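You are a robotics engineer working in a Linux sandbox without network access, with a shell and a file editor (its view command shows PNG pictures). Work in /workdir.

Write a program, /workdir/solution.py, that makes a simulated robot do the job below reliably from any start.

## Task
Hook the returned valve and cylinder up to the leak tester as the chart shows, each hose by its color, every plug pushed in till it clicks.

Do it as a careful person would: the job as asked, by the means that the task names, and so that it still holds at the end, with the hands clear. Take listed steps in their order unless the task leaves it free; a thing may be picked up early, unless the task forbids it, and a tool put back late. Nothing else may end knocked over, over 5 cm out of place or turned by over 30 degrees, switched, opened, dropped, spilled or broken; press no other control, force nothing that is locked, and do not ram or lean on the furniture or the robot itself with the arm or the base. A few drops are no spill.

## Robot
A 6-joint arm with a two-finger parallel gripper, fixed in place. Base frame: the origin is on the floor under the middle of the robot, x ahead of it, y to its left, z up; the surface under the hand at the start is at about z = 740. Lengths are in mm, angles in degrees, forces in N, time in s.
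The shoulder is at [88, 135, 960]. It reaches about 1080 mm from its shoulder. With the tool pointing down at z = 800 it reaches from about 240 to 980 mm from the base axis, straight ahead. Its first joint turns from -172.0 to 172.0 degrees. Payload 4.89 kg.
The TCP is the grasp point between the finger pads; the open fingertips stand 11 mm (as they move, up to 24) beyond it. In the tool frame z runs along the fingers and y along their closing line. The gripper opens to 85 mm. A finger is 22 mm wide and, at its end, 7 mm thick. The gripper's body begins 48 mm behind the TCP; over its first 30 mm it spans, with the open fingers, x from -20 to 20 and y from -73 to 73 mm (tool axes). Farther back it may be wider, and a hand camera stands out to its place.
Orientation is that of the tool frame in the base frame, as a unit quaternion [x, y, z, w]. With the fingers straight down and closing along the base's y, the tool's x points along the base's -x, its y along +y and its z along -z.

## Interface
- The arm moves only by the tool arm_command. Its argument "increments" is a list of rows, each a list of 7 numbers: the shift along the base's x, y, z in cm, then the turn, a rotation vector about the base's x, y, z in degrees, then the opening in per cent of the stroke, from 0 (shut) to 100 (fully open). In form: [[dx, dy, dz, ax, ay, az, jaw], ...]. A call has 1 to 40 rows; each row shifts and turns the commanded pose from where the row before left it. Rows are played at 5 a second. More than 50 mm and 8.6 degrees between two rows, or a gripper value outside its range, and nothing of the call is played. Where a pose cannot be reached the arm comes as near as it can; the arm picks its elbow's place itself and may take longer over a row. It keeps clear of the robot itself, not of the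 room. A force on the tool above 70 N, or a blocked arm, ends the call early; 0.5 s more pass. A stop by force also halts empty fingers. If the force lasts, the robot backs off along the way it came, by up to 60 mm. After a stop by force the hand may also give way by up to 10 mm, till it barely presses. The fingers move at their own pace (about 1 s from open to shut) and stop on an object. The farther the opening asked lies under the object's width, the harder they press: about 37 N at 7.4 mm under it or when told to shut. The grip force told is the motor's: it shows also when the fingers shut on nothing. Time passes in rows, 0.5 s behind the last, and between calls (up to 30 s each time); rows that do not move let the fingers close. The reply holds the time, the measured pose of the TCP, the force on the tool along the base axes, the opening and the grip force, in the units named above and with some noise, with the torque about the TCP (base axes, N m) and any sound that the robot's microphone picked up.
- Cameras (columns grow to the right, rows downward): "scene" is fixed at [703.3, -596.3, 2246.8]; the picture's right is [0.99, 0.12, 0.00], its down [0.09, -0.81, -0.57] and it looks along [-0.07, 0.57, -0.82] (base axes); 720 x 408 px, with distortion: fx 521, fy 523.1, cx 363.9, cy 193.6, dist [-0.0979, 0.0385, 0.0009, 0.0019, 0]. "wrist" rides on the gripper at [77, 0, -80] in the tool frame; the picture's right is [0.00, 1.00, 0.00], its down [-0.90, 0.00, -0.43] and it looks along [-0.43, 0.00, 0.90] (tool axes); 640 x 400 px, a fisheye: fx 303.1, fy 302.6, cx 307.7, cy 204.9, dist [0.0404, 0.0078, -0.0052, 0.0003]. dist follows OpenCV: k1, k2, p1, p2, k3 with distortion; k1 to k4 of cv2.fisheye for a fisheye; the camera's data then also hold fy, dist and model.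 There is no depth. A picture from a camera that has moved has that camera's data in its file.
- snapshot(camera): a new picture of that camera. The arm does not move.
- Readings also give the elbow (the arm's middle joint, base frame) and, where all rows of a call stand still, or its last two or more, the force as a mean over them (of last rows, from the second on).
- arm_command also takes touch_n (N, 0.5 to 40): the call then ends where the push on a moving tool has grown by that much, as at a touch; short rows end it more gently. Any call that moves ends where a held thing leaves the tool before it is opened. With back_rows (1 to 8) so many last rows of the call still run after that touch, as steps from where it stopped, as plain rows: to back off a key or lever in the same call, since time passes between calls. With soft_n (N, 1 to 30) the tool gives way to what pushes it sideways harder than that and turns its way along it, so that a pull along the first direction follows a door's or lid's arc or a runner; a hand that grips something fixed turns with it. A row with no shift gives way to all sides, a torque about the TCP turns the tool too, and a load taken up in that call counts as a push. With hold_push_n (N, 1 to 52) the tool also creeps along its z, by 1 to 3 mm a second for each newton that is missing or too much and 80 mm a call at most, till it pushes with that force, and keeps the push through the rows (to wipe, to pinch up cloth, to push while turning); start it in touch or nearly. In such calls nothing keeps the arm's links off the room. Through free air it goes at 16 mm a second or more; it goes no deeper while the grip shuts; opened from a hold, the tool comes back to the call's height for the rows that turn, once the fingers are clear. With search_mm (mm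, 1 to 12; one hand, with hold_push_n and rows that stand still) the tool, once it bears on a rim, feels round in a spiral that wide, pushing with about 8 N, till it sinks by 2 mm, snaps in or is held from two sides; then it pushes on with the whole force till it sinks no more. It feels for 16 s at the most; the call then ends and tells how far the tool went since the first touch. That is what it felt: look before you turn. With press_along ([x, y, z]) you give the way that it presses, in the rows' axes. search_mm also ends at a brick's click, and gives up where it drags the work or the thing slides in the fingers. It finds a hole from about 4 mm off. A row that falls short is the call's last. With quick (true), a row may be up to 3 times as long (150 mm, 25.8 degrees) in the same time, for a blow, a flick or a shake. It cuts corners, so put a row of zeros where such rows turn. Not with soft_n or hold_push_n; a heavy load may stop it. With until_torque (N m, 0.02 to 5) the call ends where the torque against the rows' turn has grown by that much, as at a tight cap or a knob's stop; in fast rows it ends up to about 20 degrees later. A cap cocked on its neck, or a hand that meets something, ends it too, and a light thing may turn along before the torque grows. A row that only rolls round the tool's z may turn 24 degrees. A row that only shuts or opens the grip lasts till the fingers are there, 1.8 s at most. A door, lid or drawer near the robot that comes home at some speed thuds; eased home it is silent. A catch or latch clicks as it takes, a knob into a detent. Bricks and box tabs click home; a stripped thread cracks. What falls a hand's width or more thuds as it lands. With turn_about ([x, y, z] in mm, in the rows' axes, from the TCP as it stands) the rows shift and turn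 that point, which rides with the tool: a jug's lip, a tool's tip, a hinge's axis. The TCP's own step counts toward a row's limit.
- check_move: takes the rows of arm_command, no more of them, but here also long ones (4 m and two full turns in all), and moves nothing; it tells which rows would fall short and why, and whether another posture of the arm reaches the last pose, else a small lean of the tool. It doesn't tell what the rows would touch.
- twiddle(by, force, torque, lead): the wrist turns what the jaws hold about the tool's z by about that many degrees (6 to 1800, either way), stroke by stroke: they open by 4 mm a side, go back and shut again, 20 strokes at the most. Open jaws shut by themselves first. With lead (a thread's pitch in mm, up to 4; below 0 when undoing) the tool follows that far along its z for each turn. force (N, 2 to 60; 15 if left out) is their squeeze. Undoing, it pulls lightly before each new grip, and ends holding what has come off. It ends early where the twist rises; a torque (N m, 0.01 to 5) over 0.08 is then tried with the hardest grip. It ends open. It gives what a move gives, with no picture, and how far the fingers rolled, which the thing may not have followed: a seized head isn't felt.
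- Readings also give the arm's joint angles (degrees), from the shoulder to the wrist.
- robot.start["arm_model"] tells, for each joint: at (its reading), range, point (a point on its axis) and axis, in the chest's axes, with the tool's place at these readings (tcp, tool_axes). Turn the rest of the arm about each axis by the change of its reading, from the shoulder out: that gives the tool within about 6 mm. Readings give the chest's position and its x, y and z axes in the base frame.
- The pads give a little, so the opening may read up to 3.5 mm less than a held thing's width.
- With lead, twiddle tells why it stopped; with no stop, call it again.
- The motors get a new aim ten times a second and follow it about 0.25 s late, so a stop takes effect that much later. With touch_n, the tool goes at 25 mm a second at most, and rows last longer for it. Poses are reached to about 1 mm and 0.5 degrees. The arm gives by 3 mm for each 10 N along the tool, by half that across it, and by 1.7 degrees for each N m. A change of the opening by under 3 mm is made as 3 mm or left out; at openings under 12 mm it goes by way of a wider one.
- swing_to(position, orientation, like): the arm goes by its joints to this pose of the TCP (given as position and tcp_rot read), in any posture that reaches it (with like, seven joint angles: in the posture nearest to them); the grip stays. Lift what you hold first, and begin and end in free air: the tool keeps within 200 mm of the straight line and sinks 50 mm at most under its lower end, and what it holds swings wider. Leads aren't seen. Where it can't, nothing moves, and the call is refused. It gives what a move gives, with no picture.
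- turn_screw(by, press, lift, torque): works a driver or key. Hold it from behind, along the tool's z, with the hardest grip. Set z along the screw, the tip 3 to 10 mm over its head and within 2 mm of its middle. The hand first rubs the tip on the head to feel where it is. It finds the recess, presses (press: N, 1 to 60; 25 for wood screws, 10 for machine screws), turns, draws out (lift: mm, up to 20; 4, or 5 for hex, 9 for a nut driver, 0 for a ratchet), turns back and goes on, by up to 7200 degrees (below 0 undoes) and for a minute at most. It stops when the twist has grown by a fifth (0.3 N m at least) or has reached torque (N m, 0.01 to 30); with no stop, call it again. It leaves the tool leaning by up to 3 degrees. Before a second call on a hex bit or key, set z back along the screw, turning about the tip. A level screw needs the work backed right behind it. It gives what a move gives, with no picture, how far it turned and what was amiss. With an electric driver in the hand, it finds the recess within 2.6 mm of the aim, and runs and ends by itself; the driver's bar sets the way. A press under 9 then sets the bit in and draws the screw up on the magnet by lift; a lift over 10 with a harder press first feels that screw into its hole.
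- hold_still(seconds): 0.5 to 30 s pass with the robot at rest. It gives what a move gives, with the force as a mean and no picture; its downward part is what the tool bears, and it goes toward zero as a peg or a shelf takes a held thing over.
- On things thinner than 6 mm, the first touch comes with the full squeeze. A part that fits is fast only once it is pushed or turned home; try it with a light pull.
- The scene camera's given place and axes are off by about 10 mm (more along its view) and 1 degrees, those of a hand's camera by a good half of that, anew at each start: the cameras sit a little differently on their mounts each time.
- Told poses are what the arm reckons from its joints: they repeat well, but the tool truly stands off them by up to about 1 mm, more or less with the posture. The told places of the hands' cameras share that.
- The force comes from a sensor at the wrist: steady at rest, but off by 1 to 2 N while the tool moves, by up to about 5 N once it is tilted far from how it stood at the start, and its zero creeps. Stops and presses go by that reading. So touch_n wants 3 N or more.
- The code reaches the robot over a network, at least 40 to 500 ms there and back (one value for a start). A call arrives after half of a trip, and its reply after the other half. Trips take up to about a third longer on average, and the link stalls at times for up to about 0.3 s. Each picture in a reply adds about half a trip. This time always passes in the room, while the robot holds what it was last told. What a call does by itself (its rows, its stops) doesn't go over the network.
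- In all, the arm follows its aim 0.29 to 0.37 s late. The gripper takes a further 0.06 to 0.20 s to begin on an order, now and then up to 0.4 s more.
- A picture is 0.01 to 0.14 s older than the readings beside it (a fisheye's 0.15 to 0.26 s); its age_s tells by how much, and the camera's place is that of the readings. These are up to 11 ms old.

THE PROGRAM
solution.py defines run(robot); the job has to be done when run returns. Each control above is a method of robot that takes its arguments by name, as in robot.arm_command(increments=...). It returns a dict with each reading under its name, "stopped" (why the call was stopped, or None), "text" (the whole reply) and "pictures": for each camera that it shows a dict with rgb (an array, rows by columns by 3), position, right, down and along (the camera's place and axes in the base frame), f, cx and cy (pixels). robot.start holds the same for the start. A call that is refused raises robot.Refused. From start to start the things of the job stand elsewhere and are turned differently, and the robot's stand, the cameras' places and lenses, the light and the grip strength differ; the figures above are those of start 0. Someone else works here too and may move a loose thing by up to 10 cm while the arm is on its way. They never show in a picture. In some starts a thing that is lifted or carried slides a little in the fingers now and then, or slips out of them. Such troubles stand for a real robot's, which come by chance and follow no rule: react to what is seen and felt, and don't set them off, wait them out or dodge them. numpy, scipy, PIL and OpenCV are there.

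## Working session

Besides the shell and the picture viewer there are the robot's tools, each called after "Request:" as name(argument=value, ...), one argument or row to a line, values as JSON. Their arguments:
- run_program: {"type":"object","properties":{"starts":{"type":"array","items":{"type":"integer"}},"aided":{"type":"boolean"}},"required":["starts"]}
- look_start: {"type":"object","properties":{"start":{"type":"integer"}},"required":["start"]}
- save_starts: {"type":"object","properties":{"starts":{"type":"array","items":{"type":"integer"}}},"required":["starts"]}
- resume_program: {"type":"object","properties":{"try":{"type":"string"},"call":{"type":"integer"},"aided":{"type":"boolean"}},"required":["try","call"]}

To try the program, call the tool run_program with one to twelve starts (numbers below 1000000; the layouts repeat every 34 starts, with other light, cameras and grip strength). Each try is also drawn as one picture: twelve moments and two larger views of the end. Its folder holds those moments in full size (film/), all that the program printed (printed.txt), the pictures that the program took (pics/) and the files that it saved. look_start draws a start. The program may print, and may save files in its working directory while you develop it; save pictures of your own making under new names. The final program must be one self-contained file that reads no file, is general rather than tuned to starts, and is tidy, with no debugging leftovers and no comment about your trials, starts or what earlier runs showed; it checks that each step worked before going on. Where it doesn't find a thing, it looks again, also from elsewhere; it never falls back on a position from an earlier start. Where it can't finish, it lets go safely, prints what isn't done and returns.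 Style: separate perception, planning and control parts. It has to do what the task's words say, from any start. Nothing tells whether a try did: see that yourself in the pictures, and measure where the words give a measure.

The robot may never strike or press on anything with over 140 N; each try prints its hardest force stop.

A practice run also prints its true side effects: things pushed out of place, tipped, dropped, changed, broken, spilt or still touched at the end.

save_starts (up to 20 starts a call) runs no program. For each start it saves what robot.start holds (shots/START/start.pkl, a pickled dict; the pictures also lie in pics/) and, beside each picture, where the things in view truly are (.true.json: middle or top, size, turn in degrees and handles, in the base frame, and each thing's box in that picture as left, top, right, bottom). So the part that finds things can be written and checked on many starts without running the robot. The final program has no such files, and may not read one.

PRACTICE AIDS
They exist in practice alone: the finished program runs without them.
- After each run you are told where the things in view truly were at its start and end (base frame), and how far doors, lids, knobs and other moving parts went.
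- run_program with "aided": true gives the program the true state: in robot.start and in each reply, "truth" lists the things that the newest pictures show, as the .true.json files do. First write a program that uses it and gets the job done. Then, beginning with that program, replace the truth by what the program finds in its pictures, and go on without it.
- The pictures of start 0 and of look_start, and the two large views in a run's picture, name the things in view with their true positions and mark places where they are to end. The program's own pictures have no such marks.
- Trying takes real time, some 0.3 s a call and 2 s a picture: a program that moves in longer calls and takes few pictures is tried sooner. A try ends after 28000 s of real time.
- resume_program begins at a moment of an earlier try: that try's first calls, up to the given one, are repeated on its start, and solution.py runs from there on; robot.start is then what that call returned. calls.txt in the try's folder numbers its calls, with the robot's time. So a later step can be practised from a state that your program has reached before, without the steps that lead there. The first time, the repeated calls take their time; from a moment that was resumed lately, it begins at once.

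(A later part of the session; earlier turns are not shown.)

```bash
cd /workdir; cat src/40_room.py src/60_arm.py src/70_survey.py dev/trace.py; cat tools/brief.py tools/load.py
```

```text
# ======================================================================================
# Planning: room for the hand
# ======================================================================================

# Boxes in the station frame, as ranges of x, y and z.
FIXTURES = (
    ((0, 130), (176, 344), (0, 168)),       # tester
    ((-15, 0), (190, 330), (96, 154)),      # its gauges
    ((0, 60), (-120, 120), (0, 90)),        # valve
    ((10, 50), (-28, 48), (90, 122)),       # its coil
    ((0, 65), (-328, -172), (0, 90)),       # cylinder
    ((18, 46), (-390, -328), (30, 70)),     # its rod
    ((-4, 60), (-350, 370), (0, 6)),        # feet
    ((65, 300), (-240, 240), (0, 275)),     # chart
    ((280, 400), (-900, 900), (0, 700)),    # back panel
)


@lru_cache(maxsize=None)
def hand_spheres(opening):
    """Centres in the tool frame and radii of spheres that outline the hand and the wrist."""
    half, points = opening / 2, []
    for z in np.arange(FINGER_END, -97, -6):
        x = np.interp(-z, [-1, 0, 30, 31, 48, 49], [FINGER_HALF_WIDTH, 14.5, 14.5, 17, 17, 20])
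        y = np.interp(-z, [-FINGER_END, 8, 20, 34, 62, 80, 96],
                      [half + FINGER_THICKNESS, half + 13, half + 30, half + 33, 68, 68, 40])
        points += product((-x, 0.0, x), np.linspace(-y, y, 9), [z])
    points += product(np.linspace(-57, -33, 5), np.linspace(-18, 18, 4), np.linspace(-122, -75, 6))
    points += product(np.linspace(38, 100, 7), np.linspace(-16, 16, 4), np.linspace(-118, -80, 5))
    balls = [(0, 0, z, 42) for z in range(-112, -200, -20)] + [(0, 0, -WRIST_OFFSET, 75)]
    spheres = np.array([(*point, 0) for point in points] + balls, float)
    return spheres[:, :3], spheres[:, 3]


@dataclass(frozen=True)
class Reach:
    """The poses that the arm can take without changing its posture."""
    shoulder: np.ndarray

    def _wrist(self, pose):
        return pose.position - WRIST_OFFSET * pose.axes[:, 2] - self.shoulder

    @staticmethod
    def _bearing(wrist):
        """The heading of the arm's plane."""
        return heading_of(wrist) - np.degrees(np.arcsin(min(WRIST_ASIDE / np.linalg.norm(wrist[:2]), 1.0)))

    def _excess(self, pose):
        """By how much a pose is too far out or, below zero, too near."""
        wrist, along = self._wrist(pose), pose.axes[:, 2]
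        radius, outward = np.linalg.norm(wrist[:2]), direction(self._bearing(wrist))
        if radius < LEAST_RADIUS:
            return radius - LEAST_RADIUS
        forearm_end = [wrist @ outward, wrist[2]] - WRIST_LINK * unit(np.array([-along[2], along @ outward]))
        return max(np.linalg.norm(forearm_end) - MOST_STRETCH, 0.0)

    def covers(self, pose):
        return not self._excess(pose) and abs(pose.heading - self._bearing(self._wrist(pose))) < MOST_TWIST

    def nearest(self, pose):
        """The pose, shifted on its level until it is neither too far nor too near."""
        for _ in range(40):
            excess = self._excess(pose)
            if not excess:
                break
            pose = pose.shifted(-np.sign(excess) * 8.0 * direction(heading_of(self._wrist(pose))))
        return pose

    def unwound(self, heading, position):
        """The same heading, or the nearest, counted so that the wrist stays short of its stops."""
        offset = position - self.shoulder
        bearing = self._bearing(offset + 100.0 * direction(heading_of(offset)))
        return bearing + np.clip(wrap(heading - bearing), 7.0 - MOST_TWIST, MOST_TWIST - 7.0)


class Room:
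    """Tells where the hand fits among the devices and finds ways there."""

    def __init__(self, station, reach, plugged):
        self.station, self.reach, self.plugged = station, reach, plugged
        stubs = [((-45, 0), (PORT_Y[port] - 9, PORT_Y[port] + 9), (PORT_HEIGHT - 9, PORT_HEIGHT + 9))
                 for port in plugged]
        boxes = np.array([*FIXTURES, *stubs], float)
        self.middles, self.halves = boxes.mean(axis=2), (boxes[..., 1] - boxes[..., 0]) / 2

    def clearance(self, pose, opening):
        centres, radii = hand_spheres(opening)
        points = self.station.to_local(pose.position + centres @ pose.axes.T)
        gaps = np.abs(points[:, None] - self.middles) - self.halves
        distances = np.linalg.norm(np.maximum(gaps, 0), axis=2) + np.minimum(gaps.max(axis=2), 0)
        return float((distances.min(axis=1) - radii).min())

    def admits(self, pose, opening, margin):
        return self.reach.covers(pose) and self.clearance(pose, opening) >= margin

    def raised(self, pose, height, setback=0.0):
        """The pose, at least `height` over the bench and `setback` before the devices."""
        x, y, z = self.station.to_local(pose.position)
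        return self.reach.nearest(replace(pose, position=self.station.to_base([min(x, -setback), y, max(z, height)])))

    def route(self, start, goal, opening, height):
        """Poses that lead to `goal`, crossing over at `height` or more; the roomiest if all are tight."""
        wanted = min(12.0, self.clearance(start, opening) - 0.5, self.clearance(goal, opening) - 0.5)
        best = None
        for extra, setback in ((0, 0), (0, 100), (0, 160), (50, 0), (50, 160), (110, 0), (180, 0)):
            poses = [start, self.raised(start, height + extra), self.raised(start, height + extra, setback),
                     self.raised(goal, height + extra, setback), self.raised(goal, height + extra), goal]
            least = min(self.clearance(a.towards(b, share), opening)
                        for a, b in zip(poses, poses[1:]) for share in np.linspace(0, 1, 2 + a.steps_to(b, 15, 8)))
            if least >= wanted:
                return poses[1:]
            if best is None or least > best[0]:
                best = least, poses[1:]
        return best[1]


# ======================================================================================
# Control: the arm
# ======================================================================================

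class Setback(Exception):
    """A step did not work out."""


class Arm:
    """Moves the tool through poses and keeps the latest readings."""

    STROKE = 85.0

    def __init__(self, robot):
        self.robot = robot
        self.opening = self.STROKE
        self.sounds = []
        self._read(robot.start)
        self.aim = Pose.of(self.position, self.axes, 0.0)
        self.reach = Reach(np.add(robot.start["chest position"], robot.start["arm_model"]["point"][0]))
        picture = robot.start["pictures"]["wrist"]
        self.seat = CameraSeat((picture["position"] - self.position) @ self.axes,
                               self.axes.T @ View.told_axes(picture))

    def _read(self, reply):
        self.position = np.array(reply["position"], float)
        self.axes = Rotation.from_quat(reply["tcp_rot"]).as_matrix()
        self.joints = np.array(reply["joint angles"], float)
        self.force = np.array(reply.get("mean force", reply["wrist_force"]), float)
        self.width = reply["grip_width"]
        self.stopped = reply["stopped"]
        if reply.get("heard"):
            self.sounds.append(str(reply["heard"]))

    def move(self, *poses, step=35.0, turn=8.0, rest=0, **options):
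        """Go through `poses` and stand still for `rest` rows.  False if it does not get there."""
        path = [self.aim]
        for pose in poses:
            start = path[-1]
            count = start.steps_to(pose, step, turn)
            path += [start.towards(pose, (i + 1) / count) for i in range(count)]
        path += [path[-1]] * rest
        jaw = 100.0 * self.opening / self.STROKE
        for first in range(0, len(path) - 1, 40):
            part = path[first:first + 41]
            rows = [[*((b.position - a.position) / 10).tolist(),
                     *Rotation.from_matrix(b.axes @ a.axes.T).as_rotvec(degrees=True).tolist(), jaw]
                    for a, b in zip(part, part[1:])]
            self._read(self.robot.arm_command(increments=rows, **options))
            reached = Pose.of(self.position, self.axes, part[len(part) // 2].heading)
            if self.stopped or reached.steps_to(part[-1], 15.0, 5.0) > 1:
                self.aim = reached
                return False
            self.aim = part[-1]
        return True

    def settle(self, pose, **options):
        """Go to a pose in free air and take out what the arm falls short by."""
        for _ in range(3):
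            if not self.move(pose, rest=3, **options):
                return False
            self.aim = Pose.of(self.position, self.axes, pose.heading)
            if self.aim.steps_to(pose, 0.35, 0.4) <= 1:
                break
        return True

    def set_opening(self, opening):
        if opening != self.opening:
            self.opening = opening
            self.move(rest=1)

    def look(self):
        picture = self.robot.snapshot(camera="wrist")["pictures"]["wrist"]
        return self.seat.view(picture, self.position)



# ======================================================================================
# Control: finding the station
# ======================================================================================

# Tool poses for measuring the ports: x, y, z in the station frame, turn from its heading, lean, roll.
PORT_VIEWS = (
    (-170, 30, 200, 0, 15, 0), (-130, 310, 150, -25, 10, -15), (-110, 240, 110, 0, 32, 0),
    (-130, 190, 150, 30, 10, 20), (-120, 40, 140, -35, 5, -20), (-100, 0, 100, 0, 32, 0),
    (-120, -60, 140, 35, 5, 20), (-120, -190, 140, -30, 10, -20), (-100, -250, 110, 0, 32, 0),
    (-130, -290, 150, 25, 10, 15),
)


def measure_station(arm, rough):
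    """Refine a rough station, and the camera's seat, from close views.  None if they disagree."""
    sightings, seat, station = [], arm.seat, rough
    for x, y, z, turn, lean, roll in PORT_VIEWS:
        pose = Pose(station.to_base([x, y, z]), station.heading + turn, lean, roll)
        if not arm.move(arm.reach.nearest(pose), rest=3):
            return None
        picture = arm.look().picture
        found = find_ports(seat.view(picture, arm.position), station, 20 if sightings else 28)
        sightings.append((picture, arm.position, found))
        if sum(len(ports) for *_, ports in sightings) < 3:
            return None
        seat, station, miss = fit_station(seat, station, sightings)
        if miss > 2.0 or np.linalg.norm(station.origin - rough.origin) > 40.0 or abs(station.heading - rough.heading) > 5.0:
            return None
    if sum(len(ports) for *_, ports in sightings) < 14:
        return None
    arm.seat = seat
    return station


def locate_station(arm, pictures):
    """Look round the bench until the row of ports is found and measured."""
    guess = guess_work_heading(pictures) or 0.0
    for radius, turn in product((520, 430, 600), (0, 25, -25, 50, -50, 80, -80)):
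        heading = guess + turn
        lookout = Pose(radius * direction(heading) + (BENCH_Z + 340) * UP, heading, 25.0)
        raised = replace(arm.aim, position=np.append(arm.aim.position[:2], lookout.position[2]))
        arm.move(arm.reach.nearest(raised), lookout, rest=3)
        rough = find_station_roughly(arm.look())
        station = rough and measure_station(arm, rough)
        if station:
            return station
    return None




# ---- dev harness
import pickle as _pk, time as _tm
exec(open('/workdir/tools/truth.py').read())
_LOG=open('log.txt','w'); _S={'truth':None,'n':0,'pics':[],'clock':0,'job':None}
def _w(*a): print(f"[{_S['n']} t{_S['clock']:.0f}]",*a,file=_LOG,flush=True)
def _fmt(x):
    j=_S['job']
    if isinstance(x,Plug):
        s=f"{x.colour}{j.station.to_local(x.centre).round(1).tolist()} h{wrap(x.heading-j.station.heading):.0f} p{x.pitch:.1f}"
        T=[t for t in truth_plugs(_S['truth']) if t[0]==x.colour]
        if T:
            t=min(T,key=lambda t:np.linalg.norm(t[1]-x.centre)); s+=f" err{((x.centre-t[1])@x.axes).round(1).tolist()} tilt{t[3]}"
        return s
    if isinstance(x,Sighting): return _fmt(x.plug)+f" L{x.likeness:.2f}"
    if isinstance(x,Errand): return f"<{_fmt(x.plug)} L0 ->{x.port or 'out'}{'DRAPED'*bool(x.draped)} c0 spot {_fmt(x.spot)}>"
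    if isinstance(x,Pose): return f"P{j.station.to_local(x.position).round(1).tolist()} h{x.heading-j.station.heading:.0f} l{x.lean:.0f} r{x.roll:.0f}"
    if isinstance(x,Grasp): return f"G({_fmt(x.pose)} o{x.opening} c{x.cost:.1f})"
    if isinstance(x,Scene): return ''
    if isinstance(x,np.ndarray): return str(x.round(1).tolist())
    if isinstance(x,(list,tuple)): return '; '.join(_fmt(y) for y in x)
    if isinstance(x,float): return f"{x:.2f}"
    return str(x)
def _wrapm(name,post=None,quiet=False):
    f=getattr(HookUp,name)
    def g(self,*a,**k):
        _S['job']=self
        if not quiet: _w(name,_fmt(a))
        try: r=f(self,*a,**k)
        except Setback as e:
            _w('  !!',name,e); raise
        if post: _w('  ',name,'=>',post(self,r,a))
        return r
    setattr(HookUp,name,g)
_wrapm('survey',lambda s,r,a:f"{len(s.overview.views)} views, "+' '.join(f"{x.plug.colour[0]}{s.station.to_local(x.plug.centre)[:2].round().astype(int).tolist()}h{wrap(x.plug.heading-s.station.heading):.0f}L{x.likeness:.2f}" for x in s.sightings),True)
_wrapm('inspect',lambda s,r,a:_fmt(r[1]),True)
_wrapm('check_hold',lambda s,r,a:f"{_fmt(s.hold.plug(s.arm.position,s.arm.axes))} hold{_fmt(s.hold.centre)} lean{s.hold.level_lean:.1f} w{s.arm.width} gf{_S['gf']} L{_S['L']:.2f}",True)
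_adv=HookUp.advance
def _advance(s,d,rf):
    r=_adv(s,d,rf); f=(s.arm.force-rf)@s.station.axes
    _S.setdefault('adv',[]).append(f"{s.station.to_local(s.hold.plug(s.arm.position,s.arm.axes).point(NIPPLE_END))[0]:.1f}:{r:.0f}"+(f"({f[1]:.0f},{f[2]:.0f})" if max(abs(f[1:]))>2.5 else ""))
    _S['tcpx']=max(_S.get('tcpx',-99),s.station.to_local(s.arm.position+s.arm.axes@[-11,0,24])[0])
    return r
HookUp.advance=_advance
_w0=_w
def _w(*a):
    if _S.get('adv'): x=_S.pop('adv'); _w0('    adv',' '.join(x),'finger x',round(_S.pop('tcpx',0),1))
    _w0(*a)
for _n in ('do_errand','grip','lay_down','recover','tug','push_collar','regrip','verify','sweep'):
    if hasattr(HookUp,_n): _wrapm(_n)
_fh=fit_held_plug
def fit_held_plug(v,g):
    r=_fh(v,g); _S['L']=r[1]; return r
_fp=fit_plug
def fit_plug(v,g,f):
    r=_fp(v,g,f)
    if f is IN_PORT: _w('   inport',_fmt(r[0]),_fmt(r[1]))
    return r
class _R:
    def __init__(s,r): s.r=r; s.start=r.start; s.Refused=r.Refused
    def arm_command(s,**k):
        r=s.r.arm_command(**k); _S['n']+=1; _S['clock']=r['clock']
        _S['gf']=r['gripper_force']
        if r.get('heard')=='snap' and not r['stopped']: _S.setdefault('adv',[]).append('SNAP')
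        elif r['stopped'] or r.get('heard'): _w('    call:',r['stopped'] and r['stopped'][:50],r.get('heard'),r['wrist_force'])
        return r
    def snapshot(s,**k):
        r=s.r.snapshot(**k); _S['n']+=1; _S['truth']=r.get('truth'); return r
_mv=Arm.move
def _move(self,*a,**k):
    r=_mv(self,*a,**k)
    if not r and not self.stopped: _w('    call: SHORT short [0]',self.position,self.joints)
    return r
Arm.move=_move
_lk=Arm.look
def _look(self):
    import sys
    v=_lk(self); f=sys._getframe(1)
    while f.f_code.co_name in ('look_at','<genexpr>','__init__'): f=f.f_back
    tag=f.f_code.co_name
    p=dict(v.picture); p['rgb']=cv2.imencode('.png',p['rgb'])[1]
    _S['pics'].append(dict(n=_S['n'],tag=tag,picture=p,position=v.position,axes=v.axes,tcp=self.position,R=self.axes,truth=_S['truth'],width=self.width))
    return v
Arm.look=_look
_ls=locate_station
def locate_station(arm,p):
    st=_ls(arm,p); _S['st']=st and (st.origin,st.heading); _w('station',st and st.origin.round(1),st and round(st.heading,2),arm.seat.correction.round(1)); return st
_run=run
def run(robot):
    t=_tm.process_time()
    try: _run(_R(robot))
    finally:
        _w('cpu',round(_tm.process_time()-t)); _pk.dump(dict(pics=_S['pics'],st=_S.get('st')),open('log.pkl','wb'))
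import sys,re,glob
for a in sys.argv[2:]:
  for d in sorted(glob.glob('/workdir/runs/'+a)):
    print('==',d.split('/')[-1]);n=0;last=None
    for l in open(d+'/log.txt'):
        l=l.rstrip()
        if 'survey' in l:
            n+=1
            if n>int(sys.argv[1]):break
            P={m[0]+m[1]:m for m in re.findall(r'(\w)(\[-?\d+, -?\d+\])h(-?\d+)L([\d.]+)',l)}
            pos=lambda k:eval(k[1:])
            new=[k for k in P if last is None or not any(j[0]==k[0] and abs(pos(j)[0]-pos(k)[0])+abs(pos(j)[1]-pos(k)[1])<10 for j in last)]
            print('   now',' '.join(f"{k.replace(' ','')}h{P[k][2]}"+(f"L{P[k][3]}" if float(P[k][3])<.72 else '') for k in new));last=P
        elif 'do_errand <' in l:
            m=re.search(r'\[(\d+) .*?<(\w)\w+\[(.*?), (.*?), (.*?)\] h(-?\d+).*->(\w+) c([\d.]+)',l);print(f"{m[1]} {m[2]}[{float(m[3]):.0f},{float(m[4]):.0f}]h{m[6]}->{m[7]}",end='')
        elif '!!' in l: 
            if 'do_errand' in l: print(' !!',l.split('do_errand')[1][:45],end='')
        elif 'call:' in l: print(' <'+('stop' if 'stopped' in l else '')+' '+l.split(' [')[-2].split()[-1]+'>',end='')
        elif re.search(r'\] (tug|lay_down|regrip|push_collar|sweep|verify)',l): print(' '+l.split()[2],end='')
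        elif 'SNAP' in l: print(' SNAP',end='')
    print()
import glob,pickle,sys
src=''.join(open(f).read() for f in sorted(glob.glob('/workdir/src/*.py')))
exec(compile(src,'src','exec'))
sys.path.insert(0,'/workdir/tools');from mont import mont
def survey_logs():
    for d in sorted(glob.glob('/workdir/runs/01[01]_*')):
        L=pickle.load(open(d+'/log.pkl','rb'));st=Station(*L['st']);c=L['seat'][1].copy()
        seat=CameraSeat(*L['seat'][0],c)
        if 'start26' not in d:
            sight=[(e['picture'],e['tcp'],find_ports(seat.view(e['picture'],e['tcp']),st,12)) for e in L['log'] if e['tag']=='port']
            yield d,L,st,seat,sight
exec(open('/workdir/tools/truth.py').read())
```

```bash
cd /workdir; cat src/10_camera.py src/20_station.py; cat /tmp/tug.py; cat tools/top.py tools/show.py tools/ends.py; ls runs | tail -15; df -h /workdir; nproc
```

```text
# ======================================================================================
# Perception: pictures
# ======================================================================================

class View:
    """One picture, with the lens and the place it was taken from."""

    def __init__(self, picture, position=None, axes=None):
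        self.picture = picture
        self.position = np.array(picture["position"] if position is None else position, float)
        self.axes = self.told_axes(picture) if axes is None else axes
        self.focal = np.array([picture["f"], picture.get("fy", picture["f"])])
        self.centre = np.array([picture["cx"], picture["cy"]])
        self.finger_row = np.inf

    @staticmethod
    def told_axes(picture):
        return np.column_stack([picture["right"], picture["down"], picture["along"]]).astype(float)

    def project(self, points):
        """Pixels of base-frame points, for an array of any shape."""
        x, y, z = np.moveaxis((points - self.position) @ self.axes, -1, 0)
        k = self.picture.get("dist", np.zeros(5))
        if self.picture.get("model") == "fisheye":
            radius = np.maximum(np.hypot(x, y), 1e-9)
            angle = np.minimum(np.arctan2(radius, z), 1.5)
            scale = angle * np.polyval([k[3], k[2], k[1], k[0], 1.0], angle ** 2) / radius
            u, v = x * scale, y * scale
        else:
            x, y = x / np.maximum(z, 1.0), y / np.maximum(z, 1.0)
            r2 = x * x + y * y
            scale = np.polyval([k[4], k[1], k[0], 1.0], np.minimum(r2, 1.0))
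            u = x * scale + 2 * k[2] * x * y + k[3] * (r2 + 2 * x * x)
            v = y * scale + 2 * k[3] * x * y + k[2] * (r2 + 2 * y * y)
        return np.stack([u, v], axis=-1) * self.focal + self.centre

    def shows(self, points, margin=0.0):
        size = np.array(self.picture["rgb"].shape[1::-1])
        pixels = self.project(points)
        return np.all((pixels >= margin) & (pixels <= size - 1 - margin), axis=-1)

    def shows_freely(self, points):
        """Whether points are in the part of the picture that the fingers leave free."""
        return self.shows(points, 2.0) & (self.project(points)[..., 1] < self.finger_row - 2.0)

    def sample(self, image, points):
        """The values of `image` where points appear in it."""
        pixels = self.project(points).astype(np.float32).reshape(-1, 2)
        sheet = np.pad(pixels, ((0, 256 - len(pixels) % 256), (0, 0))).reshape(-1, 256, 2)
        values = cv2.remap(image, sheet, None, cv2.INTER_LINEAR).reshape(-1, *image.shape[2:])
        return values[:len(pixels)].reshape(*np.shape(points)[:-1], *image.shape[2:])

    @cached_property
    def tints(self):
        """For each hose colour, how surely each pixel has it.  Brass counts as yellow."""
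        hue, saturation = hue_and_saturation(balanced(self.picture))
        return {colour: ramp(np.abs(wrap(hue - HUES[colour])), 28.0 + 20 * wide, 14.0 + 20 * wide)
                * ramp(saturation, *levels)
                for colour, wide, levels in (("red", 0, (0.2, 0.45)), ("yellow", 0, (0.25, 0.5)),
                                             ("green", 1, (0.12, 0.3)), ("blue", 1, (0.2, 0.42)))}


def plane_grid(centre, across, along, half_across, half_along, step):
    """Points of a plane: columns run along `across`, rows along `along`."""
    a = np.arange(-half_across, half_across + step / 2, step)
    b = np.arange(-half_along, half_along + step / 2, step)
    return centre + a[None, :, None] * across + b[:, None, None] * along


def balanced(picture):
    """The picture in floats with its colour cast taken out; the bench is grey."""
    rgb = picture["rgb"].astype(np.float32)
    sample = rgb[::4, ::4].reshape(-1, 3)
    top, low = sample.max(axis=1), sample.min(axis=1)
    grey = sample[(top > 60) & (top < 250) & (low > 0.7 * top)]
    if len(grey) > 200:
        rgb /= np.median(grey / grey.mean(axis=1, keepdims=True), axis=0)
    return cv2.GaussianBlur(rgb, (0, 0), 0.6)


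def hue_and_saturation(rgb):
    hue = cv2.cvtColor(rgb, cv2.COLOR_RGB2HSV)[..., 0]
    top = rgb.max(axis=2)
    return hue, (top - rgb.min(axis=2)) / (top + 15.0)


def ramp(values, zero, one):
    return np.clip((values - zero) / (one - zero), 0.0, 1.0)


def brassiness(rgb):
    hue, saturation = hue_and_saturation(rgb)
    return saturation * ramp(np.abs(wrap(hue - 40.0)), 35.0, 20.0)


def peaks(response, least, spacing):
    """Rows and columns of the local maxima of a map, strongest first."""
    rows, cols = np.nonzero((response >= ndimage.maximum_filter(response, spacing)) & (response > least))
    order = np.argsort(-response[rows, cols])
    return rows[order], cols[order]


# ======================================================================================
# Perception: the station and the camera's seat
# ======================================================================================

def guess_work_heading(pictures):
    """The direction from the robot in which vivid red and green things lie on the bench."""
    grid = plane_grid(np.array([0.0, 0.0, BENCH_Z]), np.eye(3)[0], np.eye(3)[1], 950, 950, 3.0)
    radius = np.linalg.norm(grid[..., :2], axis=2)
    total = np.zeros(3)
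    for picture in pictures.values():
        hue, saturation = hue_and_saturation(balanced(picture))
        for wanted in (0.0, 135.0):
            vivid = ((saturation > 0.4) & (np.abs(wrap(hue - wanted)) < 20)).astype(np.float32)
            seen = (View(picture).sample(vivid, grid) > 0.5) & (radius > 350) & (radius < 950)
            if seen.sum() > 20:
                total += unit(np.median(grid[seen], axis=0) * [1, 1, 0])
    return heading_of(total) if total.any() else None


def find_station_roughly(view):
    """Fit the row of ports to the small round brass spots in a wide picture."""
    step = 2.5
    centre = np.append(view.position[:2] + 250 * unit(view.axes[:2, 1]), BENCH_Z + PORT_HEIGHT)
    grid = plane_grid(centre, np.eye(3)[0], np.eye(3)[1], 650, 650, step)
    brass = view.sample(brassiness(balanced(view.picture)), grid)
    sigma = 8.0 / step
    xx, yy, xy = (ndimage.gaussian_filter(brass, sigma, order) for order in ((0, 2), (2, 0), (1, 1)))
    roundness = (-(xx + yy) / 2 - np.hypot((xx - yy) / 2, xy)) * sigma ** 2
    rows, cols = peaks(roundness, 0.008, 9)
    spots = grid[rows[:50], cols[:50], :2]
    if len(spots) < 5:
        return None
    tree, offsets = cKDTree(spots), np.array(list(PORT_Y.values()), float)
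    best_score, best = 0.0, None
    for a, b in product(spots, spots):
        gap = np.linalg.norm(a - b)
        left = unit(a - b)
        ahead = np.array([left[1], -left[0]])
        if gap < 100 or ahead @ (a - view.position[:2]) < 0:
            continue
        for ya, yb in combinations(offsets, 2):
            if abs(gap / (ya - yb) - 1) < 0.04:
                stride = (a - b) / (ya - yb)
                misses = tree.query(a + (offsets - ya)[:, None] * stride)[0]
                score = np.exp(-(misses / 7.0) ** 2).sum()
                if score > best_score:
                    best_score = score
                    best = Station(np.append(a - ya * stride, BENCH_Z), heading_of(ahead))
    return best if best_score > 4.3 else None


PORT_STEP = 0.5


def port_template():
    """A port seen squarely: a hexagonal brass ring."""
    grid = plane_grid(np.zeros(2), *np.eye(2), 13, 13, PORT_STEP)
    size = np.max([np.abs(grid @ direction(angle)[:2]) for angle in (0, 60, 120)], axis=0)
    ring = ramp(size, 10.2, 9.7) * ramp(size, 4.8, 5.3)
    return cv2.GaussianBlur(ring.astype(np.float32), (0, 0), 0.7 / PORT_STEP)


def find_ports(view, station, reach):
    """Pixels of the open ports that a picture shows within `reach` of their expected places."""
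    ahead, left = station.axes[:, 0], station.axes[:, 1]
    brass, template, offsets = brassiness(balanced(view.picture)), port_template(), {}
    for name in PORT_Y:
        port = station.port(name)
        sight = port - view.position
        if not view.shows(port, 20) or np.linalg.norm(sight) > 400 or unit(sight) @ ahead < 0.45:
            continue
        patch = view.sample(brass, plane_grid(port, left, UP, 13 + reach, 13 + reach, PORT_STEP))
        patch[::2] += 0.02      # a faint pattern, as a blank patch would match anything
        match = cv2.matchTemplate(patch, template, cv2.TM_CCOEFF_NORMED)
        row, col = np.unravel_index(np.argmax(match), match.shape)
        if match[row, col] < 0.8 or not 0 < min(row, col) <= max(row, col) < len(match) - 1:
            continue
        lines = match[row, col - 1:col + 2], match[row - 1:row + 2, col]
        fine = [(a - c) / (2 * (a - 2 * b + c)) for a, b, c in lines]
        offsets[name] = (np.array([col, row]) + fine) * PORT_STEP - reach
    agreeing = max(([name for name in offsets if np.linalg.norm(offsets[name] - offset) < 14.0]
                    for offset in offsets.values()), key=len, default=[])
    return {name: view.project(station.port(name) + offsets[name] @ [left, UP]) for name in agreeing}


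class CameraSeat:
    """Where the wrist camera sits on the tool, with a correction to what is told."""

    def __init__(self, offset, axes, correction=(0.0,) * 6):
        self.told = offset, axes
        self.correction = np.array(correction)
        self.offset = offset + axes @ self.correction[:3]
        self.turn = Rotation.from_rotvec(self.correction[3:], degrees=True).as_matrix()

    def corrected(self, correction):
        return CameraSeat(*self.told, correction)

    def view(self, picture, tcp):
        axes = View.told_axes(picture)
        tool = axes @ self.told[1].T
        view = View(picture, tcp + tool @ self.offset, axes @ self.turn)
        view.finger_row = view.project(tcp + tool @ [FINGER_HALF_WIDTH, 0.0, FINGER_END])[1]
        return view


def fit_station(seat, station, sightings):
    """Adjust the camera's seat and the station together to ports seen from several poses.

    `sightings` holds (picture, TCP position, {port: pixel}).  Returns both and the
    median miss in pixels."""
    def unpack(v):
        return seat.corrected(v[:6]), Station(v[6:9], v[9])

    def misses(v):
        trial_seat, trial = unpack(v)
        return np.array([trial_seat.view(picture, tcp).project(trial.port(name)) - pixel
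                         for picture, tcp, found in sightings for name, pixel in found.items()])

    def residuals(v):
        errors = misses(v).ravel() / 0.4
        tempered = errors / (1.0 + errors ** 2 / 4) ** 0.25
        return np.concatenate([tempered, v[:3] / 6.0, v[3:6] / 0.7, [(v[8] - BENCH_Z) / 3.0]])

    solution = least_squares(residuals, np.concatenate([seat.correction, station.origin, [station.heading]])).x
    return *unpack(solution), float(np.median(np.linalg.norm(misses(solution), axis=1)))


exec(open('/workdir/tools/load.py').read())
def scene_at(run,lo,hi,tag='inspect'):
    V=[];st=None
    for _,st,p,v in logged(run,tag):
        if lo<=p['n']<=hi: V.append(v);T=p['truth']
    return st,Scene(V),T
def draw(sc,pts_list,name='/workdir/v/a.png',k=1):
    ims=[]
    for v in sc.views:
        im=cv2.resize(v.picture['rgb'][...,::-1].copy(),None,fx=k,fy=k)
        for pts,c in pts_list:
            for q in v.project(np.reshape(pts,(-1,3))): cv2.circle(im,tuple((q*k).astype(int)),1,c,-1)
        ims.append(im)
    return ims
def dbg(run,lo,hi,col,xyz,h,plugged):
    st,sc,T=scene_at(run,lo,hi);room=Room(st,Reach(np.array([60.,0,960])),set(plugged))
    pl=Plug(col,st.to_base(xyz),st.heading+h);pl=sc.confirm(pl).plug if xyz[2]>5 else pl
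    hose=sc.trace_hose(pl,st.origin[2],280.)
    print(run,lo,len(sc.views),st.to_local(pl.centre).round(),round(pl.heading-st.heading),len(hose))
    print(' ',' '.join(str(st.to_local(q).round().astype(int).tolist()).replace(' ','')+f"{sc.filled(q,[col]):.1f}" for q in hose[::3]))
    r=plan_tug(room,sc,pl);print('  tug',r and (st.to_local(r[0].pose.position).round(),round(r[0].cost,1)))
    return draw(sc,[(hose,(255,0,255))])
# usage: top.py run:k1,k2 ...  top-down mosaic of the k-th survey (0-based), or run:all
exec(open('/workdir/tools/load.py').read())
def surveys(run):
    G=[];last=-9
    for name,st,p,v in logged(run,'survey'):
        if p['n']-last>3: G.append([])
        G[-1].append((p,v));last=p['n']
    return st,G
def top(st,g,step=2.6):
    grid=plane_grid(st.to_base([-270,0,6]),-st.axes[:,1],-st.axes[:,0],470,310,step)
    best=np.full(grid.shape[:2],1e9);im=np.zeros((*grid.shape[:2],3),np.uint8)
    for p,v in g:
        d=np.linalg.norm(grid[...,:2]-(v.position[:2]+60*st.axes[:2,0]),axis=2);d[~v.shows_freely(grid)]=1e9
        m=d<best;best[m]=d[m];im[m]=v.sample(v.picture['rgb'],grid)[m][:,::-1]
    return im
ims=[];lab=[]
for a in sys.argv[1:]:
    run,ks=a.split(':')
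    for d in sorted(glob.glob('/workdir/runs/'+run)):
        r=d.split('/')[-1];st,G=surveys(r)
        for k in (range(len(G)) if ks=='all' else range(*map(int,ks.split('-'))) if '-' in ks else map(int,ks.split(','))):
            if k<len(G): ims.append(top(st,G[k]));lab.append(f"{r[4:]} s{k} n{G[k][-1][0]['n']}")
cv2.imwrite('/workdir/v/a.png',mont(ims,4 if len(ims)<=20 else 5,1,lab))
# usage: show.py run:n1,n2 run:n3 ...   (wrist pictures by call number, nearest at or after)
import sys,pickle,cv2
sys.path.insert(0,'/workdir/tools');from mont import mont
ims=[];lab=[]
for a in sys.argv[1:]:
    d,ns=a.split(':');P=pickle.load(open(f'/workdir/runs/{d}/log.pkl','rb'))['pics']
    for n in ns.split(','):
        lo,hi=(map(int,n.split('-')) if '-' in n else (int(n),None))
        sel=[p for p in P if lo<=p['n']<=hi] if hi else [next(p for p in P if p['n']>=lo)]
        for p in sel: ims.append(cv2.imdecode(p['picture']['rgb'],1)[...,::-1].copy());lab.append(f"{d} {p['n']} {p['tag']}")
cv2.imwrite('/workdir/v/a.png',mont(ims,3,0.8,lab))
import sys,cv2,glob
sys.path.insert(0,'/workdir/tools');from mont import mont
ds=[d for a in sys.argv[1:] for d in sorted(glob.glob('/workdir/runs/'+a))]
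cv2.imwrite('/workdir/v/a.png',mont([cv2.imread(d+'/film.png')[600:,640:] for d in ds],3,0.8,[d.split('/')[-1] for d in ds]))
017_start55
017_start57
017_start67
018_start101
018_start37
018_start38
018_start39
018_start44
018_start47
018_start54
018_start61
018_start63
018_start64
018_start66
018_start80
Filesystem      Size  Used Avail Use% Mounted on
/dev/vda        252G  5.3G   76G   7% /
2
```

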